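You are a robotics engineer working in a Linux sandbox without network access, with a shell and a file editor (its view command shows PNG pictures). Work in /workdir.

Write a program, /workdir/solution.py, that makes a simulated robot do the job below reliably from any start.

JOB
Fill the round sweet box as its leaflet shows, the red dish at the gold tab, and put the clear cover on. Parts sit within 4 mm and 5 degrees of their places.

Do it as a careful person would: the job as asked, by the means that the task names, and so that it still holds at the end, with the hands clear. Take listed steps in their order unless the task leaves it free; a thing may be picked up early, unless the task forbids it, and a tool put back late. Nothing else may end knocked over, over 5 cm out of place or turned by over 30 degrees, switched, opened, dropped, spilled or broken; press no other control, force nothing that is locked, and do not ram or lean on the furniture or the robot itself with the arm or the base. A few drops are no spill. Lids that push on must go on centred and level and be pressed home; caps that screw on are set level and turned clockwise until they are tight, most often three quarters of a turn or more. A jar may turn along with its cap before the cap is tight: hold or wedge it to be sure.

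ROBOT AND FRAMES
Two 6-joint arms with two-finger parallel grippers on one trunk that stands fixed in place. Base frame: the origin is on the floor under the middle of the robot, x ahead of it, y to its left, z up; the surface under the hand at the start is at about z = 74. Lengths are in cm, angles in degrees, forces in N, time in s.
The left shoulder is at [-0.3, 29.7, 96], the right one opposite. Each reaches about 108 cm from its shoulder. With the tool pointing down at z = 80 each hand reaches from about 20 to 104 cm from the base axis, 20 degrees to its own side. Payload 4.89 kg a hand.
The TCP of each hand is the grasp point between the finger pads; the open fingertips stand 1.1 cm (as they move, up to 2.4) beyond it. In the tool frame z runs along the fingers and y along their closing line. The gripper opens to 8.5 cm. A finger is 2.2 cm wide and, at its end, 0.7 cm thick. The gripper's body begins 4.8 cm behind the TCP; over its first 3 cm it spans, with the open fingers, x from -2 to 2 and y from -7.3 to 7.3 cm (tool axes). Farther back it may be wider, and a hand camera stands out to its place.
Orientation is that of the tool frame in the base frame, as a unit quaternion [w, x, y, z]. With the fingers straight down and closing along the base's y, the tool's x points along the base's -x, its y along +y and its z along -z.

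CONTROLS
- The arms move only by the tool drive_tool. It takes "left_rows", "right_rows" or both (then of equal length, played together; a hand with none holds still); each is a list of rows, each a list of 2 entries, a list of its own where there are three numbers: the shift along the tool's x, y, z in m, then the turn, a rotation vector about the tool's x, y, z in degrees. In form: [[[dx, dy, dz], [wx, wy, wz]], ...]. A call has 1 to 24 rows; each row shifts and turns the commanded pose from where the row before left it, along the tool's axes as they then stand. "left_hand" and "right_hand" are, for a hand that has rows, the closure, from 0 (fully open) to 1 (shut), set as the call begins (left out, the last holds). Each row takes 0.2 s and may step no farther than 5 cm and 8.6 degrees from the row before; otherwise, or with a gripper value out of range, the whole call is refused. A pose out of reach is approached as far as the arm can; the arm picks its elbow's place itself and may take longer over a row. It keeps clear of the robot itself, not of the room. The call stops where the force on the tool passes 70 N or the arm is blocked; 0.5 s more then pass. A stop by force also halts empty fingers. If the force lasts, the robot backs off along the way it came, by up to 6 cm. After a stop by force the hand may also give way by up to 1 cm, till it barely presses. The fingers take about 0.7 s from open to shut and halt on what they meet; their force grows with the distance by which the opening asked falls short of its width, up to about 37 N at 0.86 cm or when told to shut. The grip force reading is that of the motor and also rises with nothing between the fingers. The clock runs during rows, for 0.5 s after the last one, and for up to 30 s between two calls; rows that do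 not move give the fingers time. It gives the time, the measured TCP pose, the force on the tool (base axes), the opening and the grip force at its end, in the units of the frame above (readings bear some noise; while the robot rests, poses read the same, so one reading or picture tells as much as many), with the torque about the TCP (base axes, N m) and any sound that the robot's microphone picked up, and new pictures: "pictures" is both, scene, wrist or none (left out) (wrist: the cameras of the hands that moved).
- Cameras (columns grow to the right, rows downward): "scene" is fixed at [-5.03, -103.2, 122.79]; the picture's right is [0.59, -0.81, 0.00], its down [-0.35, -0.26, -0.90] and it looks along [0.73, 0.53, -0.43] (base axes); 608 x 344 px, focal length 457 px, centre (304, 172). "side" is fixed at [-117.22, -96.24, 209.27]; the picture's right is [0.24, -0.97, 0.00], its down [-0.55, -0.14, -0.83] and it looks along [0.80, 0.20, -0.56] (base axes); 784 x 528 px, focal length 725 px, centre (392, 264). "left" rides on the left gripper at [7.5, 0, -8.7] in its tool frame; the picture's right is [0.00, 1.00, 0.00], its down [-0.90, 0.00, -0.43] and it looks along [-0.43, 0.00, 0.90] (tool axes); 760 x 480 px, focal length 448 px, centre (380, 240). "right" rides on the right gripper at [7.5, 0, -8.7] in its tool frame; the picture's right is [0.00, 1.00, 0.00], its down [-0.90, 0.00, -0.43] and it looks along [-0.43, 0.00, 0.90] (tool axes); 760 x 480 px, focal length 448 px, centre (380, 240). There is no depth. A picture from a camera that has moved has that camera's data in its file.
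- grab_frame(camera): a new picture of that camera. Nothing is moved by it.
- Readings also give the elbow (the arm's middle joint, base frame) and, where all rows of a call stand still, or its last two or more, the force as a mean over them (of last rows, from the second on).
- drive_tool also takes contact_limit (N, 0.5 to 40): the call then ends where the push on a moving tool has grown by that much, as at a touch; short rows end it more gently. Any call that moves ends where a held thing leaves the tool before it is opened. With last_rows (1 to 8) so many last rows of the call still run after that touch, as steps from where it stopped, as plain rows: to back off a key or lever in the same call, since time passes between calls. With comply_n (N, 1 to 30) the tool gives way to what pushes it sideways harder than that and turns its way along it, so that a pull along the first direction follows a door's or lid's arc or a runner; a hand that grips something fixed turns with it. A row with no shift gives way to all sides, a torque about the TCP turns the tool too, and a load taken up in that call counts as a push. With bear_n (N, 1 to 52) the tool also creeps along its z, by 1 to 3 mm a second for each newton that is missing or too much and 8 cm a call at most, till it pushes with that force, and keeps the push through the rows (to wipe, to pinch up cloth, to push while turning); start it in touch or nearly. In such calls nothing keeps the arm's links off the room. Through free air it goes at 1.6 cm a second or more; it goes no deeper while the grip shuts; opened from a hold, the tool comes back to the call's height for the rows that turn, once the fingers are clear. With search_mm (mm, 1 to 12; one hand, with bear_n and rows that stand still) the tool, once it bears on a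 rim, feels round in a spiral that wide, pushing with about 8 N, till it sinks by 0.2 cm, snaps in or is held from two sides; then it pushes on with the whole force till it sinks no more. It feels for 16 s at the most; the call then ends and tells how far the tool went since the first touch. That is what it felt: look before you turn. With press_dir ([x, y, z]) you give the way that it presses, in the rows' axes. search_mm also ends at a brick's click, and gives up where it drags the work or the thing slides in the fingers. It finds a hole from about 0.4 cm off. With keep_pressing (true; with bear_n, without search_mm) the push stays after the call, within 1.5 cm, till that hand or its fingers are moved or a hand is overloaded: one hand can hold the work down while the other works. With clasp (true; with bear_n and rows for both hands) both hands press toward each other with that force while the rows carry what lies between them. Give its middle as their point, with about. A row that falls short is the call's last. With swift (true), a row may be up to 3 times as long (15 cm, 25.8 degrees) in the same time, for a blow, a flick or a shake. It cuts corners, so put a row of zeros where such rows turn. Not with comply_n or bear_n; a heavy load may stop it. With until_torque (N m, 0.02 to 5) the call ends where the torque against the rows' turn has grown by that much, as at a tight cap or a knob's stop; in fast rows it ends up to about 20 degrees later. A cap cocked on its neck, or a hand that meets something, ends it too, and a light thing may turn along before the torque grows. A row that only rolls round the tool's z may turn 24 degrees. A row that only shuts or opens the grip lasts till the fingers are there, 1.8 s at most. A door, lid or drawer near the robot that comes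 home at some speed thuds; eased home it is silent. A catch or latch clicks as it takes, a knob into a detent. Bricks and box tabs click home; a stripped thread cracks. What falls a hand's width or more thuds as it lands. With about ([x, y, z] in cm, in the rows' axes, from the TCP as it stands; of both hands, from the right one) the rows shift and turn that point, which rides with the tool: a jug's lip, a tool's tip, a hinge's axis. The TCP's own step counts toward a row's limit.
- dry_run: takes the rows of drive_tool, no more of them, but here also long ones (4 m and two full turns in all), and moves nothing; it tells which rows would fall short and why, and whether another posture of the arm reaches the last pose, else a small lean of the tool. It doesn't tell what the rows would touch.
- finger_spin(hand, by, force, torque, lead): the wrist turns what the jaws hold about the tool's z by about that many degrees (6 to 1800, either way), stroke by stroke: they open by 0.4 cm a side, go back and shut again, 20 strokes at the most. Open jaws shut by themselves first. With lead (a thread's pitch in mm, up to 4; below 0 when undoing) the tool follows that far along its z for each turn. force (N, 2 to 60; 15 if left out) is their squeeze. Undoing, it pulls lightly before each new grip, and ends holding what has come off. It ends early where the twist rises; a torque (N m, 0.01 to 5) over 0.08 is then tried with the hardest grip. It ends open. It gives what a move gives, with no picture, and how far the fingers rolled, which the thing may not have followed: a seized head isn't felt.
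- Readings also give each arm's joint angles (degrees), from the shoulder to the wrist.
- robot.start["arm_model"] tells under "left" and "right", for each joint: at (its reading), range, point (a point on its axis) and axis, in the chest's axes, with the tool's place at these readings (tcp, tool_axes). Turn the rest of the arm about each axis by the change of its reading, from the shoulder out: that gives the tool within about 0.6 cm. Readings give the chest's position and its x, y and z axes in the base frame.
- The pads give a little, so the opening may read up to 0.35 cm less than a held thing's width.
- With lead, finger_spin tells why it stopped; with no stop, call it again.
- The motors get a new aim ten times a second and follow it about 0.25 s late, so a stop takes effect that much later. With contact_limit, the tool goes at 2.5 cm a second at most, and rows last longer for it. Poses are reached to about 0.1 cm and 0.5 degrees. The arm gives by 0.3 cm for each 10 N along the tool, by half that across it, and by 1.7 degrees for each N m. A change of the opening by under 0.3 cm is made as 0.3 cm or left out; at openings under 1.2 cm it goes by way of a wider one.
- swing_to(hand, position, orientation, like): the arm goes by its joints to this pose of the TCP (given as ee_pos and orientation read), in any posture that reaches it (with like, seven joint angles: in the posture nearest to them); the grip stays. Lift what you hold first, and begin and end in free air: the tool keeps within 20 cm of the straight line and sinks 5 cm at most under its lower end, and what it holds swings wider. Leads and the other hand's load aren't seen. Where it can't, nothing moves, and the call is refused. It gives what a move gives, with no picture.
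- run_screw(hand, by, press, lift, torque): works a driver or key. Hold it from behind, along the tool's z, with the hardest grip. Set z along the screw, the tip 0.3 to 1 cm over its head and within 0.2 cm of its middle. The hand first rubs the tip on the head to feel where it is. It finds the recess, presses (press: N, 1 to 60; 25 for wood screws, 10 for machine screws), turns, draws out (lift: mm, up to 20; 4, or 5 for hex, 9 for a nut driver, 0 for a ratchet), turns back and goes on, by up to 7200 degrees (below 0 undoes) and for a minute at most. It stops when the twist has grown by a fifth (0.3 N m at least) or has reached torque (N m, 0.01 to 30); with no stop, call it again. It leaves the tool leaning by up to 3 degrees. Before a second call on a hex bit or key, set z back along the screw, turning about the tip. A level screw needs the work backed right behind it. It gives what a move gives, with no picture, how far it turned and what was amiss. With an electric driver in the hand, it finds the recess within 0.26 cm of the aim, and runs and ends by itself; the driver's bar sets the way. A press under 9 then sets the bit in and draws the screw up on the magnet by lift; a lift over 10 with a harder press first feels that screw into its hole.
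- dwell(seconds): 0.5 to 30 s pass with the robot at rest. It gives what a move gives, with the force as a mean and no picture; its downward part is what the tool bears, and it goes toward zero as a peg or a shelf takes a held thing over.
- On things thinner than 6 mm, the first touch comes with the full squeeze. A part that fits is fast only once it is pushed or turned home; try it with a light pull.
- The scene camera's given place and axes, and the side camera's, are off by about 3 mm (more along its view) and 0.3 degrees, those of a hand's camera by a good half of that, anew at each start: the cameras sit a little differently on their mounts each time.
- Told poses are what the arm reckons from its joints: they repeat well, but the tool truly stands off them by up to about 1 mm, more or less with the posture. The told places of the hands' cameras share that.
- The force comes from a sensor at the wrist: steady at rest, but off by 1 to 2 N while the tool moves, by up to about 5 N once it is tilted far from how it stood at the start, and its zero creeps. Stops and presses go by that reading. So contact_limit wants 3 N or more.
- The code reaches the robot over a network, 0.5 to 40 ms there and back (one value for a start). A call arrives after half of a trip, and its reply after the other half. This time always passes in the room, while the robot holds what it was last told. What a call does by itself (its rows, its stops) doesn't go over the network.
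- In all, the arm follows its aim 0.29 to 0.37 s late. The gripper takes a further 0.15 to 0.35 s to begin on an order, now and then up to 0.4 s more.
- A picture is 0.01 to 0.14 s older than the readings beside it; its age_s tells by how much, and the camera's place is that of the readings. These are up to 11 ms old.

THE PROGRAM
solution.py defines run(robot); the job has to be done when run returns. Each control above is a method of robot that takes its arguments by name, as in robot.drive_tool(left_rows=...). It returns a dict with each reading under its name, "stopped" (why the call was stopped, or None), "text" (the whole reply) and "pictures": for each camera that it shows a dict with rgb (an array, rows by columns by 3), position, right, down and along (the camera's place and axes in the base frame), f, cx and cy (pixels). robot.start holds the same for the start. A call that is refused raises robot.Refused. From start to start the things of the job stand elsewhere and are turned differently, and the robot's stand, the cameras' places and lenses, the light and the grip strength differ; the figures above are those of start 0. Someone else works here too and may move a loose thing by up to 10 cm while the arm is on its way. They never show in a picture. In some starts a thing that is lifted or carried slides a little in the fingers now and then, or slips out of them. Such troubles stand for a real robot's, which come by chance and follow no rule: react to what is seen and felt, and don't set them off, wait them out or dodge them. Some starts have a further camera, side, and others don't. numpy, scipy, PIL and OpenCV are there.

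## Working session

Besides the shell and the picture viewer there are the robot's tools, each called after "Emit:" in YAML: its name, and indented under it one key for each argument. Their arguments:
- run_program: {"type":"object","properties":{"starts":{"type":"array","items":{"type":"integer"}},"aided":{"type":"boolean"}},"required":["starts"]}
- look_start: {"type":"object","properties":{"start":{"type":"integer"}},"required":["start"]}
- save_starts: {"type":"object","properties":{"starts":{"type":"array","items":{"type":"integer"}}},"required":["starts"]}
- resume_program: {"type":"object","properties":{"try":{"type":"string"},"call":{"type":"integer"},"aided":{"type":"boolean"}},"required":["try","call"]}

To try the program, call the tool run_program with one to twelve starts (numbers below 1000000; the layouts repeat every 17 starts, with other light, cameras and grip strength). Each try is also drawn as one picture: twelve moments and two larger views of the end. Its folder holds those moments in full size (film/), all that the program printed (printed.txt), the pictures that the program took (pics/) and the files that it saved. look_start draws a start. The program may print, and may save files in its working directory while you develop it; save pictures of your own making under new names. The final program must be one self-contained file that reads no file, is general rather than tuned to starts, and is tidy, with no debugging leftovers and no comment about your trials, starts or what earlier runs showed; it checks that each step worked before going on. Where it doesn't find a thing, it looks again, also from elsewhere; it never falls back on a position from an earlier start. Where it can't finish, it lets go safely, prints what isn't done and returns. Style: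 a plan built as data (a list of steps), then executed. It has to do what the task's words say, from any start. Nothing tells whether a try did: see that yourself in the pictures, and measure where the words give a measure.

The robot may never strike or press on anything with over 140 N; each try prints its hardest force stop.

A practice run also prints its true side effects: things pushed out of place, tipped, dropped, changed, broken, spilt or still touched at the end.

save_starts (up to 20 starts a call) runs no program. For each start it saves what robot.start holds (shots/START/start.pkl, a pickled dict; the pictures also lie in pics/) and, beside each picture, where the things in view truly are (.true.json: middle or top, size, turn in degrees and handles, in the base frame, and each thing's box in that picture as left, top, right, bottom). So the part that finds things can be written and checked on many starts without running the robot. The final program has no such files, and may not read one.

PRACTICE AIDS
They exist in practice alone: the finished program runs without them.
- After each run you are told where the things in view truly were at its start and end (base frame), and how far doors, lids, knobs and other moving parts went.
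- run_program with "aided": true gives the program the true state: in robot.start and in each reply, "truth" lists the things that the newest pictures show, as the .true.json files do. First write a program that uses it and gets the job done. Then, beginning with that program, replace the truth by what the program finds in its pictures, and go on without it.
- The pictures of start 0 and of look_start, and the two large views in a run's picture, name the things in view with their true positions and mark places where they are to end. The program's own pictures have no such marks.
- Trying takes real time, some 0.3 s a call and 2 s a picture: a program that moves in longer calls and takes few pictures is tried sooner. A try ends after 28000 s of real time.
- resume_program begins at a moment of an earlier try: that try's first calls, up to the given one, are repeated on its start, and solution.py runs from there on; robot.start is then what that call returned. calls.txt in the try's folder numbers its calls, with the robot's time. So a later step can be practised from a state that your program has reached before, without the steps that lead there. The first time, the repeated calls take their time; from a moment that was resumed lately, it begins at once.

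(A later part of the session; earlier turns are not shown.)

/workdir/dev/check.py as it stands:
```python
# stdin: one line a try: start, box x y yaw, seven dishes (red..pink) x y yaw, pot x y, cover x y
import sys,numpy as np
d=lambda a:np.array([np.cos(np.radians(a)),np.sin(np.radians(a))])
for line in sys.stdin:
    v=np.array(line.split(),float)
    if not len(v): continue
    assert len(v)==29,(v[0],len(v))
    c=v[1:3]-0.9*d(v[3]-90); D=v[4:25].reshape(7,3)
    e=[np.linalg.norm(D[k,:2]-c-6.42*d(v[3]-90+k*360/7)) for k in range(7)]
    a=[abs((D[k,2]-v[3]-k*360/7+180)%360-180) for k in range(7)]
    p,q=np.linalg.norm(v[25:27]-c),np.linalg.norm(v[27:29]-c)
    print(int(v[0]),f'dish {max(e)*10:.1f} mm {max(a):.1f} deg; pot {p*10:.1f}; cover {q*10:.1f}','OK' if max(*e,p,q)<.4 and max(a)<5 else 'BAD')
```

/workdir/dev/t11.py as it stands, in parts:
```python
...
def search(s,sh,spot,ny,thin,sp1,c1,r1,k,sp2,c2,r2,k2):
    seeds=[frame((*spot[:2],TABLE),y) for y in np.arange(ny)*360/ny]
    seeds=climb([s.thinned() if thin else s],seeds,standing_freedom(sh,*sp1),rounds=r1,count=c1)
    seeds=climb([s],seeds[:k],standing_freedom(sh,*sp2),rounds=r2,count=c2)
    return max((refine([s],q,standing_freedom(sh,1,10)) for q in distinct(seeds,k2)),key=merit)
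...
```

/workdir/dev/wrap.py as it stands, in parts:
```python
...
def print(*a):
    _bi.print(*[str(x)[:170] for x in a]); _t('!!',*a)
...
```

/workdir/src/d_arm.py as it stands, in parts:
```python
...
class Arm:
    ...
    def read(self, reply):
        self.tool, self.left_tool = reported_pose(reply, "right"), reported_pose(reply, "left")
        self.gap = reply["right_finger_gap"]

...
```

Emit:
run_program:
  starts: [3401,3402,3403,3404,3405,3406,3407,3408,3409]

```text
start 3401: the program ran to its end; ended at 462 s after 206 calls; force stops 0; side effects: none; picture: runs/018_start3401/film.png
truly, at the start (base frame, cm): round enamel box middle [62.6, -55.3, 75.1], turned -136.0 degrees; red sweet dish middle [37.2, -54.9, 75.9], turned -34.0 degrees; orange sweet dish middle [79.5, -30.5, 75.9], turned 111.0 degrees; yellow sweet dish middle [84.1, -40.6, 75.9], turned -24.0 degrees; green sweet dish middle [63.1, -30.7, 75.9], turned 56.0 degrees; blue sweet dish middle [32.0, -63.8, 75.9], turned -15.0 degrees; purple sweet dish middle [94.7, -34.9, 75.9], turned -13.0 degrees; pink sweet dish middle [70.8, -38.9, 75.9], turned 43.0 degrees; white centre pot middle [83.3, -16.7, 76.6], turned 11.0 degrees; clear cover middle [46.8, -75.8, 78.3], turned -133.0 degrees; price scale plug middle [4.5, -83.3, 89.0], turned -45.0 degrees; spray bottle middle [17.7, -105.4, 93.5], turned -30.0 degrees; price scale cord middle [-5.1, -78.8, 81.2]
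truly, at the end (base frame, cm): round enamel box middle [62.6, -55.3, 75.1], turned -136.0 degrees; red sweet dish middle [58.8, -51.4, 76.6], turned -136.0 degrees; orange sweet dish middle [56.8, -56.5, 76.6], turned -85.0 degrees; yellow sweet dish middle [59.7, -61.3, 76.6], turned -34.0 degrees; green sweet dish middle [65.2, -62.1, 76.6], turned 18.0 degrees; blue sweet dish middle [69.2, -58.2, 76.6], turned 69.0 degrees; purple sweet dish middle [68.7, -52.7, 76.6], turned 121.0 degrees; pink sweet dish middle [64.1, -49.6, 76.6], turned 172.0 degrees; white centre pot middle [63.3, -56.0, 77.3], turned 11.0 degrees; clear cover middle [63.2, -56.0, 79.0], turned -133.0 degrees; sweet box leaflet middle [85.3, -72.9, 87.3], turned -127.0 degrees
put the purple dish in: the purple part is no longer between the fingers
The box is filled and covered.

start 3402: the program ran to its end; ended at 388 s after 192 calls; force stops 0; side effects: none; picture: runs/018_start3402/film.png
truly, at the start (base frame, cm): round enamel box middle [64.3, -54.8, 75.1], turned 44.0 degrees; red sweet dish middle [32.1, -60.9, 75.9], turned 122.0 degrees; orange sweet dish middle [82.4, -23.7, 75.9], turned -157.0 degrees; yellow sweet dish middle [85.3, -39.8, 75.9], turned 175.0 degrees; green sweet dish middle [64.9, -28.8, 75.9], turned -103.0 degrees; blue sweet dish middle [23.2, -66.0, 75.9], turned 32.0 degrees; purple sweet dish middle [99.1, -31.6, 75.9], turned -19.0 degrees; pink sweet dish middle [71.9, -39.7, 75.9], turned -40.0 degrees; white centre pot middle [71.2, -17.9, 76.6], turned -56.0 degrees; clear cover middle [46.0, -73.7, 78.3], turned 144.0 degrees
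truly, at the end (base frame, cm): round enamel box middle [64.3, -54.8, 75.1], turned 44.0 degrees; red sweet dish middle [68.2, -58.8, 76.6], turned 45.0 degrees; orange sweet dish middle [70.1, -53.5, 76.6], turned 96.0 degrees; yellow sweet dish middle [67.1, -48.8, 76.6], turned 147.0 degrees; green sweet dish middle [61.6, -48.1, 76.6], turned -162.0 degrees; blue sweet dish middle [57.7, -52.0, 76.6], turned -110.0 degrees; purple sweet dish middle [58.3, -57.5, 76.6], turned -59.0 degrees; pink sweet dish middle [62.9, -60.5, 76.6], turned -7.0 degrees; white centre pot middle [63.7, -54.2, 77.3], turned -56.0 degrees; clear cover middle [63.6, -54.1, 79.0], turned 144.0 degrees; sweet box leaflet middle [85.0, -71.5, 87.3], turned -142.0 degrees
put the yellow dish in: the yellow part is no longer between the fingers
The box is filled and covered.

start 3403: the program ran to its end; ended at 687 s after 292 calls; force stops 0; side effects: none; picture: runs/018_start3403/film.png
truly, at the start (base frame, cm): round enamel box middle [60.9, -64.2, 75.1], turned -140.0 degrees; red sweet dish middle [37.1, -61.7, 75.9], turned 102.0 degrees; orange sweet dish middle [89.4, -28.9, 75.9], turned -71.0 degrees; yellow sweet dish middle [87.5, -51.9, 75.9], turned -104.0 degrees; green sweet dish middle [66.0, -34.0, 75.9], turned -14.0 degrees; blue sweet dish middle [27.2, -72.6, 75.9], turned 174.0 degrees; purple sweet dish middle [80.3, -38.5, 75.9], turned 116.0 degrees; pink sweet dish middle [71.4, -45.4, 75.9], turned -90.0 degrees; white centre pot middle [75.7, -24.9, 76.6], turned 35.0 degrees; clear cover middle [40.2, -83.6, 78.3], turned -137.0 degrees; spray bottle trigger middle [14.5, -110.6, 102.5], turned to -0.0 degrees (shut 0.0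, open 20.0); spray bottle middle [17.7, -112.4, 93.5], turned -30.0 degrees
truly, at the end (base frame, cm): round enamel box middle [60.9, -64.2, 75.1], turned -140.0 degrees; red sweet dish middle [57.4, -60.1, 76.6], turned -140.0 degrees; orange sweet dish middle [55.0, -65.1, 76.6], turned -89.0 degrees; yellow sweet dish middle [57.5, -70.0, 76.6], turned -37.0 degrees; green sweet dish middle [63.1, -71.1, 76.6], turned 14.0 degrees; blue sweet dish middle [67.3, -67.5, 76.6], turned 65.0 degrees; purple sweet dish middle [67.2, -62.0, 76.6], turned 117.0 degrees; pink sweet dish middle [62.8, -58.7, 76.6], turned 169.0 degrees; white centre pot middle [61.5, -65.0, 77.3], turned 36.0 degrees; clear cover middle [61.4, -64.9, 79.0], turned -137.0 degrees; sweet box leaflet middle [84.2, -81.0, 87.3], turned -130.0 degrees
truly, parts that move: spray bottle trigger turns from 0 (shut) to 20 (open) degrees: -0 at the start, -0 to -0 on the way, -0 at the end
put the yellow dish in: stopped in row 13 (right hand): the held thing left the tool; the commanded pose is now the measured one
put the pink dish in: the fingers touched something on their way to the pink part
put the blue dish in: stopped in row 17 (right hand): the held thing left the tool; the commanded pose is now the measured one
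put the green dish in: stopped in row 13 (right hand): the held thing left the tool; the commanded pose is now the measured one
The box is filled and covered.

start 3404: the program ran to its end; ended at 399 s after 183 calls; force stops 0; side effects: none; picture: runs/018_start3404/film.png
truly, at the start (base frame, cm): round enamel box middle [65.1, -58.2, 75.1], turned 142.0 degrees; red sweet dish middle [42.9, -50.0, 75.9], turned 166.0 degrees; orange sweet dish middle [88.7, -20.3, 75.9], turned 74.0 degrees; yellow sweet dish middle [82.2, -47.0, 75.9], turned 86.0 degrees; green sweet dish middle [66.1, -27.6, 75.9], turned -72.0 degrees; blue sweet dish middle [33.1, -56.6, 75.9], turned 94.0 degrees; purple sweet dish middle [93.5, -37.9, 75.9], turned -20.0 degrees; pink sweet dish middle [72.5, -36.2, 75.9], turned 107.0 degrees; white centre pot middle [76.5, -17.1, 76.6], turned -143.0 degrees; clear cover middle [41.9, -72.6, 78.3], turned -134.0 degrees
truly, at the end (base frame, cm): round enamel box middle [65.1, -58.2, 75.1], turned 142.0 degrees; red sweet dish middle [68.4, -54.0, 76.6], turned 142.0 degrees; orange sweet dish middle [63.0, -52.7, 76.6], turned -167.0 degrees; yellow sweet dish middle [58.7, -56.3, 76.6], turned -115.0 degrees; green sweet dish middle [58.8, -61.9, 76.6], turned -64.0 degrees; blue sweet dish middle [63.2, -65.2, 76.6], turned -12.0 degrees; purple sweet dish middle [68.5, -63.9, 76.6], turned 40.0 degrees; pink sweet dish middle [71.0, -58.9, 76.6], turned 91.0 degrees; white centre pot middle [64.5, -59.0, 77.3], turned -144.0 degrees; clear cover middle [64.6, -59.0, 79.0], turned -134.0 degrees; sweet box leaflet middle [79.8, -81.4, 87.3], turned -134.0 degrees
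truly, parts that move: spray bottle trigger turns from 0 (shut) to 20 (open) degrees: -0 at the start, -0 to -0 on the way, -0 at the end
The box is filled and covered.

start 3405: the program ran to its end; ended at 384 s after 179 calls; force stops 0; side effects: none; picture: runs/018_start3405/film.png
truly, at the start (base frame, cm): round enamel box middle [62.1, -52.3, 75.1], turned -134.0 degrees; red sweet dish middle [40.2, -57.3, 75.9], turned 111.0 degrees; orange sweet dish middle [86.6, -25.7, 75.9], turned 127.0 degrees; yellow sweet dish middle [84.6, -48.6, 75.9], turned -37.0 degrees; green sweet dish middle [66.7, -28.2, 75.9], turned 147.0 degrees; blue sweet dish middle [29.0, -66.1, 75.9], turned 66.0 degrees; purple sweet dish middle [94.4, -40.4, 75.9], turned -121.0 degrees; pink sweet dish middle [80.9, -32.0, 75.9], turned 149.0 degrees; white centre pot middle [77.3, -19.8, 76.6], turned -20.0 degrees; clear cover middle [49.5, -74.5, 78.3], turned -37.0 degrees
truly, at the end (base frame, cm): round enamel box middle [62.1, -52.3, 75.1], turned -134.0 degrees; red sweet dish middle [58.1, -48.4, 76.6], turned -133.0 degrees; orange sweet dish middle [56.4, -53.7, 76.6], turned -82.0 degrees; yellow sweet dish middle [59.5, -58.3, 76.6], turned -30.0 degrees; green sweet dish middle [65.0, -58.9, 76.6], turned 21.0 degrees; blue sweet dish middle [68.8, -54.8, 76.6], turned 72.0 degrees; purple sweet dish middle [68.1, -49.3, 76.6], turned 124.0 degrees; pink sweet dish middle [63.3, -46.5, 76.6], turned 175.0 degrees; white centre pot middle [62.8, -52.9, 77.3], turned -20.0 degrees; clear cover middle [62.8, -52.9, 79.0], turned -37.0 degrees; sweet box leaflet middle [91.1, -66.7, 87.3], turned -135.0 degrees
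The box is filled and covered.

start 3406: the program ran to its end; ended at 573 s after 272 calls; force stops 0; side effects: none; picture: runs/018_start3406/film.png
truly, at the start (base frame, cm): round enamel box middle [62.3, -53.1, 75.1], turned -135.0 degrees; red sweet dish middle [33.0, -59.0, 75.9], turned 96.0 degrees; orange sweet dish middle [81.4, -30.0, 75.9], turned 149.0 degrees; yellow sweet dish middle [83.3, -44.4, 75.9], turned -31.0 degrees; green sweet dish middle [63.4, -28.5, 75.9], turned 2.0 degrees; blue sweet dish middle [26.2, -69.7, 75.9], turned 67.0 degrees; purple sweet dish middle [94.7, -42.3, 75.9], turned -51.0 degrees; pink sweet dish middle [71.2, -38.2, 75.9], turned -50.0 degrees; white centre pot middle [77.9, -15.1, 76.6], turned 13.0 degrees; clear cover middle [46.8, -77.6, 78.3], turned -30.0 degrees
truly, at the end (base frame, cm): round enamel box middle [62.3, -53.1, 75.1], turned -135.0 degrees; red sweet dish middle [58.5, -49.1, 76.6], turned -135.0 degrees; orange sweet dish middle [56.6, -54.4, 76.6], turned -84.0 degrees; yellow sweet dish middle [59.6, -59.1, 76.6], turned -32.0 degrees; green sweet dish middle [65.0, -59.8, 76.6], turned 20.0 degrees; blue sweet dish middle [68.9, -55.8, 76.6], turned 70.0 degrees; purple sweet dish middle [68.4, -50.3, 76.6], turned 122.0 degrees; pink sweet dish middle [63.7, -47.3, 76.6], turned 174.0 degrees; white centre pot middle [62.9, -53.8, 77.3], turned 15.0 degrees; clear cover middle [63.0, -53.7, 79.0], turned -31.0 degrees; sweet box leaflet middle [88.8, -72.7, 87.3], turned -130.0 degrees
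put the yellow dish in: the yellow part is no longer between the fingers
put the pink dish in: stopped in row 8 (right hand): the held thing left the tool; the commanded pose is now the measured one
put the blue dish in: stopped in row 7 (right hand): the held thing left the tool; the commanded pose is now the measured one
put the blue dish in: stopped in row 10 (right hand): the held thing left the tool; the commanded pose is now the measured one
put the cover on: stopped in row 7 (right hand): the held thing left the tool; the commanded pose is now the measured one
The box is filled and covered.

start 3407: the program ran to its end; ended at 500 s after 232 calls; force stops 0; side effects: none; picture: runs/018_start3407/film.png
truly, at the start (base frame, cm): round enamel box middle [62.3, -53.1, 75.1], turned -135.0 degrees; red sweet dish middle [38.9, -62.2, 75.9], turned -149.0 degrees; orange sweet dish middle [86.2, -29.7, 75.9], turned 44.0 degrees; yellow sweet dish middle [79.8, -45.8, 75.9], turned 84.0 degrees; green sweet dish middle [63.9, -27.0, 75.9], turned -134.0 degrees; blue sweet dish middle [29.1, -67.2, 75.9], turned 152.0 degrees; purple sweet dish middle [95.3, -41.3, 75.9], turned 156.0 degrees; pink sweet dish middle [71.2, -34.7, 75.9], turned 123.0 degrees; white centre pot middle [76.3, -19.7, 76.6], turned 132.0 degrees; clear cover middle [48.9, -78.8, 78.3], turned 42.0 degrees
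truly, at the end (base frame, cm): round enamel box middle [62.3, -53.1, 75.1], turned -135.0 degrees; red sweet dish middle [58.4, -49.2, 76.6], turned -135.0 degrees; orange sweet dish middle [56.5, -54.4, 76.6], turned -83.0 degrees; yellow sweet dish middle [59.5, -59.1, 76.6], turned -32.0 degrees; green sweet dish middle [65.1, -59.7, 76.6], turned 19.0 degrees; blue sweet dish middle [69.0, -55.9, 76.6], turned 70.0 degrees; purple sweet dish middle [68.3, -50.3, 76.6], turned 122.0 degrees; pink sweet dish middle [63.6, -47.4, 76.6], turned 173.0 degrees; white centre pot middle [62.9, -53.7, 77.3], turned 132.0 degrees; clear cover middle [62.9, -53.7, 79.0], turned 40.0 degrees; sweet box leaflet middle [89.9, -71.5, 87.3], turned -140.0 degrees
truly, parts that move: spray bottle trigger turns from 0 (shut) to 20 (open) degrees: -0 at the start, -0 to -0 on the way, -0 at the end
put the purple dish in: stopped in row 9 (right hand): the held thing left the tool; the commanded pose is now the measured one
put the cover on: stopped in row 6 (right hand): the held thing left the tool; the commanded pose is now the measured one
The box is filled and covered.

start 3408: the program ran to its end; ended at 407 s after 183 calls; force stops 0; side effects: none; picture: runs/018_start3408/film.png
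truly, at the start (base frame, cm): round enamel box middle [63.6, -53.9, 75.1], turned -133.0 degrees; red sweet dish middle [33.0, -60.6, 75.9], turned 165.0 degrees; orange sweet dish middle [83.8, -27.5, 75.9], turned -107.0 degrees; yellow sweet dish middle [79.2, -45.1, 75.9], turned 43.0 degrees; green sweet dish middle [58.9, -30.8, 75.9], turned 119.0 degrees; blue sweet dish middle [20.7, -70.3, 75.9], turned 3.0 degrees; purple sweet dish middle [86.8, -39.7, 75.9], turned -45.0 degrees; pink sweet dish middle [73.4, -32.2, 75.9], turned -158.0 degrees; white centre pot middle [76.5, -18.1, 76.6], turned 103.0 degrees; clear cover middle [46.4, -76.0, 78.3], turned 125.0 degrees
truly, at the end (base frame, cm): round enamel box middle [63.6, -54.0, 75.1], turned -133.0 degrees; red sweet dish middle [59.6, -50.2, 76.6], turned -133.0 degrees; orange sweet dish middle [58.0, -55.5, 76.6], turned -82.0 degrees; yellow sweet dish middle [61.0, -60.1, 76.6], turned -30.0 degrees; green sweet dish middle [66.5, -60.6, 76.6], turned 22.0 degrees; blue sweet dish middle [70.4, -56.5, 76.6], turned 73.0 degrees; purple sweet dish middle [69.7, -51.0, 76.6], turned 125.0 degrees; pink sweet dish middle [64.9, -48.1, 76.6], turned 176.0 degrees; white centre pot middle [64.3, -54.6, 77.3], turned 103.0 degrees; clear cover middle [64.3, -54.6, 79.0], turned 125.0 degrees; sweet box leaflet middle [89.0, -72.7, 87.3], turned -132.0 degrees
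truly, parts that move: spray bottle trigger turns from 0 (shut) to 20 (open) degrees: -0 at the start, -0 to -0 on the way, -0 at the end
The box is filled and covered.

start 3409: the program ran to its end; ended at 401 s after 185 calls; force stops 0; side effects: none; picture: runs/018_start3409/film.png
truly, at the start (base frame, cm): round enamel box middle [61.1, -52.8, 75.1], turned -43.0 degrees; red sweet dish middle [40.2, -62.8, 75.9], turned -41.0 degrees; orange sweet dish middle [93.2, -25.1, 75.9], turned -23.0 degrees; yellow sweet dish middle [82.2, -48.6, 75.9], turned -54.0 degrees; green sweet dish middle [71.1, -27.4, 75.9], turned 128.0 degrees; blue sweet dish middle [32.2, -68.8, 75.9], turned 146.0 degrees; purple sweet dish middle [83.7, -30.5, 75.9], turned -41.0 degrees; pink sweet dish middle [69.2, -36.9, 75.9], turned -52.0 degrees; white centre pot middle [77.3, -16.6, 76.6], turned 85.0 degrees; clear cover middle [45.9, -82.2, 78.3], turned 35.0 degrees
truly, at the end (base frame, cm): round enamel box middle [61.1, -52.8, 75.1], turned -44.0 degrees; red sweet dish middle [57.2, -56.7, 76.6], turned -44.0 degrees; orange sweet dish middle [62.5, -58.4, 76.6], turned 8.0 degrees; yellow sweet dish middle [67.2, -55.4, 76.6], turned 59.0 degrees; green sweet dish middle [67.6, -49.9, 76.6], turned 111.0 degrees; blue sweet dish middle [63.6, -46.1, 76.6], turned 162.0 degrees; purple sweet dish middle [58.2, -46.8, 76.6], turned -146.0 degrees; pink sweet dish middle [55.3, -51.6, 76.6], turned -95.0 degrees; white centre pot middle [61.6, -52.0, 77.3], turned 85.0 degrees; clear cover middle [61.7, -52.1, 79.0], turned 35.0 degrees; sweet box leaflet middle [90.7, -71.7, 87.3], turned -134.0 degrees
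truly, parts that move: spray bottle trigger turns from 0 (shut) to 20 (open) degrees: -0 at the start, -0 to -0 on the way, -0 at the end
The box is filled and covered.
```

```bash
cd /workdir; python3 dev/check.py <<'E'
3401 62.6 -55.3 -136 58.8 -51.4 -136 56.8 -56.5 -85 59.7 -61.3 -34 65.2 -62.1 18 69.2 -58.2 69 68.7 -52.7 121 64.1 -49.6 172 63.3 -56.0 63.2 -56.0
3402 64.3 -54.8 44 68.2 -58.8 45 70.1 -53.5 96 67.1 -48.8 147 61.6 -48.1 -162 57.7 -52.0 -110 58.3 -57.5 -59 62.9 -60.5 -7 63.7 -54.2 63.6 -54.1
3403 60.9 -64.2 -140 57.4 -60.1 -140 55.0 -65.1 -89 57.5 -70.0 -37 63.1 -71.1 14 67.3 -67.5 65 67.2 -62.0 117 62.8 -58.7 169 61.5 -65.0 61.4 -64.9
3404 65.1 -58.2 142 68.4 -54.0 142 63.0 -52.7 -167 58.7 -56.3 -115 58.8 -61.9 -64 63.2 -65.2 -12 68.5 -63.9 40 71.0 -58.9 91 64.5 -59.0 64.6 -59.0
3405 62.1 -52.3 -134 58.1 -48.4 -133 56.4 -53.7 -82 59.5 -58.3 -30 65.0 -58.9 21 68.8 -54.8 72 68.1 -49.3 124 63.3 -46.5 175 62.8 -52.9 62.8 -52.9
3406 62.3 -53.1 -135 58.5 -49.1 -135 56.6 -54.4 -84 59.6 -59.1 -32 65.0 -59.8 20 68.9 -55.8 70 68.4 -50.3 122 63.7 -47.3 174 62.9 -53.8 63.0 -53.7
3407 62.3 -53.1 -135 58.4 -49.2 -135 56.5 -54.4 -83 59.5 -59.1 -32 65.1 -59.7 19 69.0 -55.9 70 68.3 -50.3 122 63.6 -47.4 173 62.9 -53.7 62.9 -53.7
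3408 63.6 -54.0 -133 59.6 -50.2 -133 58.0 -55.5 -82 61.0 -60.1 -30 66.5 -60.6 22 70.4 -56.5 73 69.7 -51.0 125 64.9 -48.1 176 64.3 -54.6 64.3 -54.6
3409 61.1 -52.8 -44 57.2 -56.7 -44 62.5 -58.4 8 67.2 -55.4 59 67.6 -49.9 111 63.6 -46.1 162 58.2 -46.8 -146 55.3 -51.6 -95 61.6 -52.0 61.7 -52.1
E
cat > dev/margins.py <<'E'
import glob,re,sys,numpy as np,collections
pat=sys.argv[1]
for f in sorted(glob.glob(f'/workdir/runs/{pat}/trace.txt')):
    t=open(f).read(); a=t.split('== find the box')[1].split('== find the parts')[0]; b=t.split('== find the parts')[1].split('== put the')[0]
    best=collections.defaultdict(float)
    for m in re.finditer(r'detect (\w+) .* s(\S+) a(\S+) n(\d+) v(\S+)',b):
        if float(m[3])>.6 and float(m[5])>.55: best[m[1]]=max(best[m[1]],float(m[2]))
    low=sorted(best.items(),key=lambda x:x[1])[:2]
    bx=[(float(m[1]),float(m[2])) for m in re.finditer(r'detect box .* s(\S+) a(\S+)',a)]
    rest=t.split('== put the',1)[1]
    close=sorted((float(m[3]),float(m[2]),m[1]) for m in re.finditer(r'detect (\w+) .* s(\S+) a(\S+) n',rest))[:1]
    print(f.split('/')[3][4:],'box',bx[-1],'views',a.count('picture'),b.count('picture'),'cal',re.search(r'calib.* (\S+)\n',a)[1],low,'close',close,'examine',rest.count('anyhow'))
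E
python3 dev/margins.py '01[458]*'
```

```text
3401 dish 0.8 mm 0.9 deg; pot 0.9; cover 0.6 OK
3402 dish 1.2 mm 1.0 deg; pot 0.5; cover 0.9 OK
3403 dish 1.4 mm 0.7 deg; pot 1.1; cover 0.8 OK
3404 dish 1.8 mm 0.9 deg; pot 1.0; cover 1.1 OK
3405 dish 1.5 mm 1.1 deg; pot 0.6; cover 0.6 OK
3406 dish 1.4 mm 0.7 deg; pot 0.7; cover 0.7 OK
3407 dish 1.1 mm 0.7 deg; pot 0.5; cover 0.5 OK
3408 dish 1.8 mm 0.9 deg; pot 0.4; cover 0.4 OK
3409 dish 1.5 mm 0.9 deg; pot 2.0; cover 0.6 OK
start103 box (0.87, 0.86) views 4 3 cal 0.26 [('blue', 0.64), ('cover', 0.64)] close [(0.91, 0.68, 'red')] examine 0
start104 box (0.65, 0.94) views 6 3 cal 0.13 [('purple', 0.69), ('blue', 0.7)] close [(0.93, 0.76, 'purple')] examine 3
start105 box (0.47, 0.84) views 6 4 cal 0.21 [('purple', 0.65), ('blue', 0.66)] close [(0.94, 0.78, 'red')] examine 0
start115 box (0.85, 0.93) views 4 4 cal 0.14 [('cover', 0.61), ('pink', 0.67)] close [(0.95, 0.79, 'purple')] examine 0
start117 box (0.88, 0.94) views 4 3 cal 0.17 [('blue', 0.66), ('cover', 0.68)] close [(0.93, 0.77, 'purple')] examine 5
start118 box (0.77, 0.93) views 4 4 cal 0.18 [('purple', 0.64), ('blue', 0.65)] close [(0.83, 0.62, 'red')] examine 5
start204 box (0.85, 0.93) views 4 3 cal 0.21 [('cover', 0.63), ('blue', 0.68)] close [(0.93, 0.72, 'blue')] examine 0
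start208 box (0.79, 0.95) views 4 3 cal 0.16 [('pink', 0.7), ('purple', 0.72)] close [(0.93, 0.58, 'green')] examine 0
start209 box (0.84, 0.95) views 4 3 cal 0.16 [('pink', 0.65), ('blue', 0.66)] close [(0.85, 0.64, 'blue')] examine 0
start210 box (0.54, 0.83) views 6 2 cal 0.21 [('pink', 0.6), ('cover', 0.62)] close [(0.92, 0.76, 'purple')] examine 1
start211 box (0.77, 0.93) views 4 4 cal 0.26 [('blue', 0.64), ('pink', 0.67)] close [(0.89, 0.65, 'purple')] examine 2
start212 box (0.56, 0.95) views 6 2 cal 0.15 [('pink', 0.61), ('green', 0.64)] close [(0.88, 0.74, 'purple')] examine 0
start213 box (0.73, 0.91) views 4 4 cal 0.17 [('blue', 0.62), ('pink', 0.7)] close [(0.93, 0.76, 'purple')] examine 0
start214 box (0.81, 0.59) views 4 4 cal 0.1 [('pink', 0.72), ('purple', 0.73)] close [(0.92, 0.8, 'red')] examine 0
start215 box (0.48, 0.96) views 6 7 cal 0.19 [('blue', 0.54), ('pink', 0.63)] close [(0.91, 0.46, 'yellow')] examine 3
start216 box (0.82, 0.94) views 4 3 cal 0.17 [('cover', 0.67), ('pink', 0.71)] close [(0.88, 0.88, 'red')] examine 0
start218 box (0.73, 0.82) views 4 4 cal 0.21 [('purple', 0.65), ('blue', 0.66)] close [(0.93, 0.8, 'red')] examine 0
start3401 box (0.6, 0.86) views 6 3 cal 0.16 [('pink', 0.71), ('cover', 0.72)] close [(0.86, 0.74, 'purple')] examine 0
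start3402 box (0.78, 0.92) views 4 2 cal 0.19 [('purple', 0.66), ('pink', 0.68)] close [(0.85, 0.7, 'yellow')] examine 0
start3403 box (0.49, 0.92) views 6 4 cal 0.18 [('purple', 0.67), ('blue', 0.67)] close [(0.89, 0.73, 'pink')] examine 5
start3404 box (0.53, 0.49) views 4 3 cal 0.22 [('pink', 0.64), ('purple', 0.66)] close [(0.92, 0.88, 'orange')] examine 0
start3405 box (0.83, 0.87) views 4 2 cal 0.17 [('pink', 0.62), ('blue', 0.69)] close [(0.92, 0.81, 'red')] examine 0
start3406 box (0.87, 0.92) views 4 3 cal 0.2 [('cover', 0.63), ('blue', 0.68)] close [(0.94, 0.77, 'cover')] examine 4
start3407 box (0.63, 0.74) views 4 4 cal 0.18 [('blue', 0.67), ('purple', 0.7)] close [(0.95, 0.81, 'red')] examine 2
start3408 box (0.83, 0.94) views 4 3 cal 0.21 [('blue', 0.62), ('cover', 0.63)] close [(0.92, 0.87, 'orange')] examine 0
start3409 box (0.77, 0.92) views 4 4 cal 0.21 [('blue', 0.62), ('pink', 0.69)] close [(0.94, 0.71, 'purple')] examine 0
```

```bash
cd /workdir && cat dev/build.sh && sh dev/build.sh final && wc solution.py && awk 'length>120' solution.py; ls src runs | head -60; cat dev/check.py
```

```text
#!/bin/sh
cd /workdir
if [ "$1" = final ]; then cat src/*.py > solution.py; else cat src/*.py dev/wrap.py $1 > solution.py; fi
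python3 -c "import ast;ast.parse(open('solution.py').read());exec(open('solution.py').read())" && echo built
built
 1418  8121 67556 solution.py
runs:
002_start13
003_start0
004_start0
006_start0
007_start0
007_start1
007_start2
007_start3
008_start0
009_start4
009_start5
009_start6
009_start7
009_start8
010_start5
010_start7
011_start10
011_start7
011_start9
012_start11
012_start12
012_start14
013_start12
014_start103
014_start104
014_start105
014_start115
014_start117
014_start118
015_start204
015_start208
015_start209
015_start210
015_start211
015_start212
015_start213
015_start214
015_start215
015_start216
015_start218
016_start12
016_start15
016_start16
016_start18
017_start19
017_start20
017_start23
017_start25
017_start28
017_start31
018_start3401
018_start3402
018_start3403
018_start3404
018_start3405
018_start3406
018_start3407
018_start3408
018_start3409
# stdin: one line a try: start, box x y yaw, seven dishes (red..pink) x y yaw, pot x y, cover x y
import sys,numpy as np
d=lambda a:np.array([np.cos(np.radians(a)),np.sin(np.radians(a))])
for line in sys.stdin:
    v=np.array(line.split(),float)
    if not len(v): continue
    assert len(v)==29,(v[0],len(v))
    c=v[1:3]-0.9*d(v[3]-90); D=v[4:25].reshape(7,3)
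    e=[np.linalg.norm(D[k,:2]-c-6.42*d(v[3]-90+k*360/7)) for k in range(7)]
    a=[abs((D[k,2]-v[3]-k*360/7+180)%360-180) for k in range(7)]
    p,q=np.linalg.norm(v[25:27]-c),np.linalg.norm(v[27:29]-c)
    print(int(v[0]),f'dish {max(e)*10:.1f} mm {max(a):.1f} deg; pot {p*10:.1f}; cover {q*10:.1f}','OK' if max(*e,p,q)<.4 and max(a)<5 else 'BAD')
```

```bash
cd /workdir && sed -n 1,420p solution.py
```

```text
"""Fill the round sweet box as its leaflet shows and put the clear cover on.

The right hand does the work. Its camera finds each part by fitting the part's
known outline to the picture: on the table, in the fingers and in the box.
Lengths are in cm, angles in degrees, forces in N; poses are 4 x 4 matrices.
"""
import math
from dataclasses import dataclass, replace

import cv2
import numpy as np
from scipy.spatial import ConvexHull
from scipy.spatial.transform import Rotation

TABLE = 74.0
SECTOR = 360 / 7
RING_ORDER = ("red", "orange", "yellow", "green", "blue", "purple", "pink")  # anticlockwise from the tab
BOX_FLOOR = 0.72
SLOT_RADIUS = 6.42
DISH_HEIGHT = 3.85
FULL_GAP = 8.52
UP = np.array([0.0, 0.0, 1.0])


# ---------------------------------------------------------------- poses

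def frame(position=(0, 0, 0), yaw=0.0):
    """The level pose at a position, turned about the vertical."""
    return motion([*position, 0, 0, yaw])


def motion(steps):
    """Poses from six-vectors: a shift, then a rotation vector."""
    steps = np.asarray(steps, float)
    poses = np.zeros(steps.shape[:-1] + (4, 4))
    turns = Rotation.from_rotvec(steps[..., 3:].reshape(-1, 3), degrees=True)
    poses[..., :3, :3] = turns.as_matrix().reshape(steps.shape[:-1] + (3, 3))
    poses[..., :3, 3] = steps[..., :3]
    poses[..., 3, 3] = 1
    return poses


def step_between(a, b):
    """The six-vector that leads from pose a to pose b, in the axes of a."""
    relative = np.linalg.inv(a) @ b
    return np.r_[relative[:3, 3], Rotation.from_matrix(relative[:3, :3]).as_rotvec(degrees=True)]


def moved(pose, steps, axes):
    """A pose after steps that are taken in the given axes."""
    return axes @ motion(steps) @ np.linalg.inv(axes) @ pose


def shifted(pose, shift):
    return frame(shift) @ pose


def at_height(pose, z):
    return shifted(pose, UP * (z - pose[2, 3]))


def levelled(pose, z):
    return frame((*pose[:2, 3], z), heading(pose[:3, 0]))


def carried(pose, points):
    """Points of a body in the frame that its pose, or each of its poses, is given in."""
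    return points @ np.swapaxes(pose[..., :3, :3], -1, -2) + pose[..., None, :3, 3]


def wrapped(angle):
    return (angle + 180) % 360 - 180


def heading(vector):
    return math.degrees(math.atan2(vector[1], vector[0]))


def direction(angle):
    return np.array([math.cos(math.radians(angle)), math.sin(math.radians(angle)), 0.0])


def lean(pose):
    """The angle between a pose's z axis and the vertical."""
    return math.degrees(math.acos(np.clip(pose[2, 2], -1, 1)))


def apart(a, b):
    """The level distance between two poses."""
    return float(np.linalg.norm(a[:2, 3] - b[:2, 3]))


# ---------------------------------------------------------------- what the parts look like

ANY, FAR, NEAR = (-math.inf, math.inf), (0.03, math.inf), (-math.inf, -0.15)


@dataclass
class Marks:
    """Points of a part at which a picture shows something known.

    Kinds: "tint" is a patch of a colour, "edge" a change of colour, "lip" an edge that is brighter
    on the side of the normal, "line" a thin gold strip. A point counts only where the ray from the
    camera runs along its normal, per unit of descent, by an amount within slopes.
    """
    kind: str
    points: np.ndarray
    normals: np.ndarray
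    weight: float = 1.0
    slopes: tuple = ANY
    width: float = 0.12
    tint: str = ""
    bevel: float = 0.0           # 1 at an upper rim, -1 at a lower one
    face: int = 0                # 1 if it shows only from above, -1 if only from below
    wall: bool = False           # on an upright wall, where that is seen edge on
    glossy: bool = True          # glare can hide it


@dataclass
class Shape:
    marks: list
    top_marks: list              # those that still show once it is in the box
    solids: list                 # its convex pieces, each by its corners
    tint: str
    radius: float
    height: float
    pattern: tuple               # the height at which its tint shows from above, and (from, to, weight) of radii
    core: tuple = (1.9, 2.6)     # the height and radius of a ball that shows its tint from all sides
    is_round: bool = False
    side_marks: tuple = ()       # further marks that tell how it lies when it has fallen
    rests: tuple = ((0, 0, -1),)     # the normals of the faces that it can lie on
    opaque: list = None          # the pieces that hide what is behind them, if not all do


def circle(radius, z, count=49):
    angles = (np.arange(count) + 0.5) * 2 * np.pi / count
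    normals = np.stack([np.cos(angles), np.sin(angles), 0 * angles], 1)
    return normals * radius + UP * z, normals


def drum(radius, bottom, top):
    return np.vstack([circle(radius, z, 21)[0] for z in (bottom, top)])


def wedge(inset, z):
    """The outline of a dish: a flat inner face, two sides and an outer arc, with round corners."""
    half, corner, middle = math.pi / 7, 0.67, 6.27
    outer, inner, side = 9.04 - corner, 3.5 + corner, 0.145 + corner
    along, across = np.array([math.cos(half), math.sin(half)]), np.array([math.sin(half), -math.cos(half)])
    start = along * (inner - side * across[0]) / along[0] + side * across
    end = along * math.sqrt(outer ** 2 - side ** 2) + side * across
    arc, flank = math.atan2(end[1], end[0]), math.pi / 2 + half
    half_outline = (
        [((inner, start[1] * t), math.pi) for t in np.linspace(0.1, 0.9, 5)]
        + [(start, (math.pi + flank) / 2)]
        + [(start + (end - start) * t, flank) for t in np.linspace(0.03, 0.97, 14)]
        + [(end, angle) for angle in np.linspace(flank, arc, 5)[1:-1]]
        + [((outer * math.cos(angle), outer * math.sin(angle)), angle) for angle in np.linspace(arc, 0.02, 11)])
    points = np.array([(x - middle, y * sign, z) for sign in (1, -1) for (x, y), _ in half_outline])
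    normals = np.array([(math.cos(a), math.sin(a) * sign, 0) for sign in (1, -1) for _, a in half_outline])
    return points + normals * (corner - inset), normals


def wall_marks(outline, heights, tint):
    """The marks of an upright wall round a convex outline."""
    normals = circle(1, 0, 24)[1]
    farthest = outline[(normals @ outline.T).argmax(1)]
    points, normals = np.vstack([farthest + UP * z for z in heights]), np.vstack([normals] * len(heights))
    return [Marks("edge", points, normals, 1.0, wall=True),
            Marks("tint", points - 0.3 * normals, normals, 1.0, tint=tint, wall=True),
            Marks("tint", points + 0.35 * normals, normals, -1.0, tint=tint, wall=True)]


def dish_shape(colour):
    top = DISH_HEIGHT
    rim = [Marks("lip", *wedge(0.22, top), 1.5, width=0.11, face=1),
           Marks("edge", *wedge(0, top), 1.0, FAR, width=0.11, bevel=1),
           Marks("tint", *wedge(0.12, top), 1.0, tint=colour, face=1)]
    body = [Marks("edge", *wedge(0.06, 0.1), 0.5, NEAR, bevel=-1),
            Marks("tint", *wedge(0.2, 0.4), 0.5, NEAR, tint=colour),
            Marks("tint", *wedge(1.1, top), 0.3, tint=colour, face=1),
            Marks("tint", *wedge(-0.3, top + 0.2), -1.0, FAR, tint=colour),
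            Marks("tint", *wedge(-0.3, -0.2), -0.7, NEAR, tint=colour)]
    sides = [*wall_marks(wedge(0, 0)[0], np.linspace(0.5, top - 0.5, 7), colour),
             Marks("tint", *wedge(0.2, top - 0.5), 0.5, FAR, tint=colour),
             Marks("tint", *wedge(0.7, 0), 0.6, tint=colour, face=-1)]
    solids = [np.vstack([wedge(0, 0)[0], wedge(0, top)[0]])]
    rests = [-UP, UP, *(direction(angle) for angle in (0, 180, 90 + SECTOR / 2, -90 - SECTOR / 2))]
    return Shape(rim + body, rim, solids, colour, 4.1, top, (2.8, [(0, 3, 1), (5.5, 7, -1)]),
                 side_marks=sides, rests=rests)


def pot_shape():
    lid = [Marks("edge", *circle(3.2, 3.4), 1.5, face=1),
           Marks("edge", *circle(0.87, 5.22, 16), 0.4, FAR, bevel=1, face=1),
           Marks("tint", *circle(2.8, 3.45), 1.0, tint="white"),
           Marks("tint", *circle(0.6, 4.8, 12), 0.8, tint="yellow", face=1)]
    body = [Marks("edge", *circle(3.2, 0.45), 0.3, NEAR, bevel=-1),
            Marks("tint", *circle(3.6, 3.4), -1.0, FAR, tint="white")]
    sides = [*wall_marks(circle(3.2, 0)[0], np.linspace(0.5, 3, 7), "white"),
             Marks("edge", *circle(3.2, 3.3), 0.7, FAR, bevel=1),
             Marks("edge", *circle(3.2, 0.1), 0.7, NEAR, bevel=-1, face=-1),
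             Marks("tint", *circle(2.8, 0.3), 0.5, tint="white"),
             Marks("tint", *circle(3.5, -0.2), -0.7, NEAR, tint="white")]
    lid, body, sides = ([replace(marks, glossy=False) for marks in part] for part in (lid, body, sides))
    solids = [drum(3.2, 0, 3.5), drum(0.9, 3.5, 5.3)]
    return Shape(lid + body, lid, solids, "white", 3.2, 5.3, (3.4, [(1.3, 2.9, 1), (4.5, 6, -1)]), is_round=True,
                 side_marks=sides, rests=(-UP, direction(0), direction(0) * 0.6 + UP * 0.8))


def cover_shape():
    marks = [Marks("line", *circle(10.18, 0.32, 119), 2.0, width=0.42),
             Marks("edge", *circle(1.6, 6.26, 24), 0.4, NEAR),
             Marks("edge", *circle(1.33, 8.45, 24), 0.3, FAR, bevel=1),
             Marks("tint", *circle(1.3, 6.7, 16), 0.6, NEAR, tint="gold")]
    knob = drum(1.5, 6.2, 8.6)
    band = np.stack([circle(radius, z, 28)[0] for radius in (10, 10.4) for z in (0, 0.5)], 1)
    return Shape(marks, marks, [drum(10.3, 0, 6.3), knob], "gold", 10.3, 8.6,
                 (0.3, [(9.95, 10.4, 1), (9, 9.6, -0.5), (10.8, 11.4, -0.5)]), core=(7.3, 1.4), is_round=True,
                 opaque=[knob, *np.concatenate([band, np.roll(band, 1, 0)], 1)])


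def box_shape():
    spokes = [(direction((k + 0.5) * SECTOR), r) for k in range(7) for r in np.linspace(3.8, 8.6, 13)]
    dividers = (np.array([way * r + UP * 1.83 for way, r in spokes]),
                np.array([np.cross(UP, way) for way, _ in spokes]))
    flanks = [(sign, t) for sign in (1, -1) for t in np.linspace(0.1, 0.85, 7)]
    tab_edge = np.array([(12.4 - 1.8 * t, 1.45 * t * sign, 0.35) for sign, t in flanks])
    tab_normals = np.array([(0.63, 0.78 * sign, 0) for sign, _ in flanks])
    tab_middle = tab_edge * (1, 0.4, 1) - (0.15, 0, 0)
    marks = [Marks("line", *dividers, 1.5, width=0.3),
             Marks("edge", *circle(9.83, 2.3, 119), 0.6, (0.55, math.inf)),
             Marks("edge", *circle(10.6, BOX_FLOOR + 0.03, 119), 0.8, (-0.25, 0.43)),
             Marks("edge", *circle(9.41, BOX_FLOOR + 0.01, 119), 0.3, (0.08, math.inf)),
             Marks("edge", *circle(9.41, 2.15, 119), 0.5, (-1.2, -0.08)),
             Marks("tint", *circle(9.68, 2.3), 1.0, tint="red"),
             Marks("tint", *circle(11.0, 0), -0.5, (-math.inf, 0.4), tint="red"),
             Marks("edge", tab_edge, tab_normals, 0.3),
             Marks("tint", tab_middle, tab_normals, 0.5, tint="gold"),
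             Marks("tint", tab_edge + 0.4 * tab_normals, tab_normals, -0.3, tint="gold")]
    return Shape(marks, marks, [drum(10.6, 0, BOX_FLOOR), drum(9.85, 0, 2.3)], "red", 10.6, 2.3,
                 (1.8, [(9.2, 10.2, 1), (4, 8, -0.5), (11.8, 13, -0.5)]))


SHAPES = {colour: dish_shape(colour) for colour in RING_ORDER}
SHAPES.update(pot=pot_shape(), cover=cover_shape(), box=box_shape())

# The place of each part in the frame of the box, whose x axis points at the tab.
PLACES = {colour: frame(direction(k * SECTOR) * SLOT_RADIUS + UP * BOX_FLOOR, k * SECTOR)
          for k, colour in enumerate(RING_ORDER)}
PLACES.update(pot=frame(UP * BOX_FLOOR), cover=frame(UP * BOX_FLOOR))

# ---------------------------------------------------------------- pictures

# Hue, its tolerance and the least saturation of each colour, with the light balanced on the wood.
TINTS = {"red": (1, 11, 0.33), "orange": (23, 7, 0.48), "yellow": (48, 9, 0.5), "green": (115, 38, 0.24),
         "blue": (217, 17, 0.33), "purple": (278, 24, 0.24), "pink": (335, 11, 0.2), "gold": (45, 12, 0.46)}
HIDDEN = 1e4
WOOD_CHROMA = np.array([0.125, -0.24])     # log of red and of blue over green


def ramp(value, middle, width):
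    return np.clip((value - middle) / width + 0.5, 0, 1)


def fingertip(gap):
    """How far the fingertips stand beyond the TCP at an opening."""
    return float(np.interp(gap, (0, 1.7, 3.4, 5.6, 7.2, FULL_GAP), (2.4, 2.36, 2.26, 1.92, 1.51, 1.03)))


def finger_blocks(gap):
    """Convex blocks, in the tool frame, that enclose the fingers and their links."""
    tip, blocks = fingertip(gap), []
    for sign in (1, -1):
        for slices in (((1.1, 0.1, 0.75, tip), (1.1, 0.1, 1.5, tip - 3.9)),
                       ((1.4, 0.2, 2.0, tip - 3.9), (1.9, -0.2, 4.0, tip - 7.0))):
            blocks.append(np.array([(x, sign * (gap / 2 + y), z) for half, inner, outer, z in slices
                                    for x in (half, -half) for y in (inner, outer)]))
    return blocks


class View:
    """One picture, with its camera and, for the hand's camera, the tool's pose and the fingers."""

    def __init__(self, picture, tool=None, gap=FULL_GAP, correction=np.eye(4)):
        self.told = camera_pose(picture)
        self.camera = self.told @ correction
        self.focal = picture["f"]
        self.centre = np.array([picture["cx"], picture["cy"]]) - 0.5
        colour = cv2.GaussianBlur(np.asarray(picture["rgb"], np.float32), (0, 0), 0.8)
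        self.glare = cv2.dilate((colour.min(-1) > 228).astype(np.float32), np.ones((5, 5)))
        self.colour = self.balanced(colour)
        self.hue, self.saturation, self.value = cv2.split(cv2.cvtColor(self.colour + 3, cv2.COLOR_RGB2HSV))
        self.tints = {}
        self.fingers = np.full(self.hue.shape, HIDDEN, np.float32)
        self.fingers[3:-3, 3:-3] = 0
        if tool is not None:
            for block in finger_blocks(gap):
                self.paint(self.fingers, carried(tool, block), HIDDEN)

    @staticmethod
    def balanced(colour):
        coarse = colour[::4, ::4].reshape(-1, 3) + 6
        chroma = np.log(coarse[:, ::2] / coarse[:, 1:2])
        wood = (np.abs(chroma - WOOD_CHROMA) < 0.14).all(1) & (coarse[:, 1] > 70) & (coarse[:, 0] < 255)
        if wood.mean() < 0.05:
            return colour
        red, blue = np.exp(WOOD_CHROMA - np.median(chroma[wood], 0))
        return colour * np.float32([red, 1, blue])

    def tint(self, name):
        """How well each pixel agrees with a colour, from 0 to 1."""
        if name not in self.tints:
            if name == "white":
                level = np.percentile(self.value[::4, ::4], 75)
                likeness = (1 - ramp(self.saturation, 0.19, 0.08)) * ramp(self.value, 0.5 * level, 0.2 * level)
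            else:
                hue, tolerance, least = TINTS[name]
                likeness = ((1 - ramp(np.abs(wrapped(self.hue - hue)), tolerance + 2, 6))
                            * ramp(self.saturation, least, 0.12) * ramp(self.saturation * self.value, 12, 8))
            self.tints[name] = likeness.astype(np.float32)
        return self.tints[name]

    def project(self, points, camera=None):
        camera = self.camera if camera is None else camera
        local = (points - camera[:3, 3]) @ camera[:3, :3]
        return self.centre + self.focal * local[..., :2] / np.maximum(local[..., 2:], 0.5)

    def paint(self, image, corners, value):
        hull = cv2.convexHull(np.clip(self.project(corners), -9000, 9000).round().astype(np.int32))
        cv2.fillConvexPoly(image, hull, float(value))
        cv2.polylines(image, [hull], True, float(value), 5)

    def screen(self, things):
        """For each pixel, the height below which the fingers or these things hide what is there."""
        layers = []
        for name, pose in things.items():
            for body in SHAPES[name].opaque or SHAPES[name].solids:
                corners = carried(pose, body)
                low, high = corners[:, 2].min(), corners[:, 2].max()
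                layers += [(0.3 * low + 0.7 * high, corners), (high, corners[corners[:, 2] > (low + high) / 2])]
        image = np.zeros_like(self.fingers)
        for height, corners in sorted(layers, key=lambda layer: layer[0]):
            self.paint(image, corners, height)
        return np.maximum(image, self.fingers)


def camera_pose(picture):
    pose = np.eye(4)
    pose[:3, :3] = Rotation.from_matrix(np.array([picture[k] for k in ("right", "down", "along")]).T).as_matrix()
    pose[:3, 3] = picture["position"]
    return pose


def sample(image, pixels, outside=0.0):
    grid = pixels.reshape(-1, pixels.shape[-2], 2).astype(np.float32)
    values = cv2.remap(image, grid, None, cv2.INTER_LINEAR, borderMode=cv2.BORDER_CONSTANT, borderValue=outside)
    return values.reshape(pixels.shape[:-1] + image.shape[2:])


def goldness(colour):
    return np.minimum(colour[..., 0], colour[..., 1] * 1.15) - colour[..., 2]


# ---------------------------------------------------------------- fitting outlines to pictures

@dataclass
class Sight:
    """Marks of a body, to be matched with what one picture shows in front of a screen."""
    view: View
    marks: list
    screen: np.ndarray

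    def shown(self, points, glossy=False):
        """The pixels of points, and whether nothing hides them."""
        pixels = self.view.project(points)
        shown = sample(self.screen, pixels, HIDDEN) < points[..., 2] + 0.3
        return pixels, shown & (sample(self.view.glare, pixels) < 0.5) if glossy else shown

    def facing(self, marks, poses):
        rays = marks.points - carried(np.linalg.inv(poses), self.view.camera[None, :3, 3])
        outward, descent = (rays * marks.normals).sum(-1), -rays[..., 2] + 1e-9
        if marks.wall:
            return np.abs(outward) < 0.13 * np.linalg.norm(rays[..., :2], axis=-1)
        slope = outward / descent
        return (slope > marks.slopes[0]) & (slope < marks.slopes[1]) & (descent * marks.face >= 2 * abs(marks.face))

    def score(self, poses):
        """How well the picture shows the body at each pose: about 1 at best, 0 for nothing."""
        view, total = self.view, 0
        for marks in self.marks:
            pixels, shown = self.shown(carried(poses, marks.points), marks.glossy)
            if marks.kind == "tint":
                value = sample(view.tint(marks.tint), pixels)
            else:
                across = marks.width * (marks.normals + UP * marks.bevel * 0.7)
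                inner, outer = (sample(view.colour, view.project(carried(poses, marks.points + side * across)))
                                for side in (-1, 1))
                level = (inner + outer).mean(-1) / 2 + 25
                if marks.kind == "edge":
                    value = np.tanh(np.linalg.norm(outer - inner, axis=-1) / level / 0.45)
                elif marks.kind == "lip":
                    value = np.tanh((outer.max(-1) - inner.max(-1)) / level / 0.25)
                else:
                    beside = np.maximum(goldness(inner), goldness(outer))
                    value = np.tanh(np.maximum(goldness(sample(view.colour, pixels)) - beside, 0) / level / 0.2)
            facing = self.facing(marks, poses)
            value = np.where(shown, value, 0.25)
            total = total + marks.weight * ((value * facing).sum(-1) + 0.25) / (facing.sum(-1) + 1)
        return total / sum(max(marks.weight, 0) for marks in self.marks)

    def thinned(self):
        """The same sight with fewer points, for a quick first search."""
        return replace(self, marks=[replace(marks, points=marks.points[::5], normals=marks.normals[::5])
                                    for marks in self.marks])

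    def in_view(self, pose):
        """The share of the body's marks that nothing else hides."""
        return float(self.shown(carried(pose, np.vstack([marks.points for marks in self.marks])))[1].mean())
```

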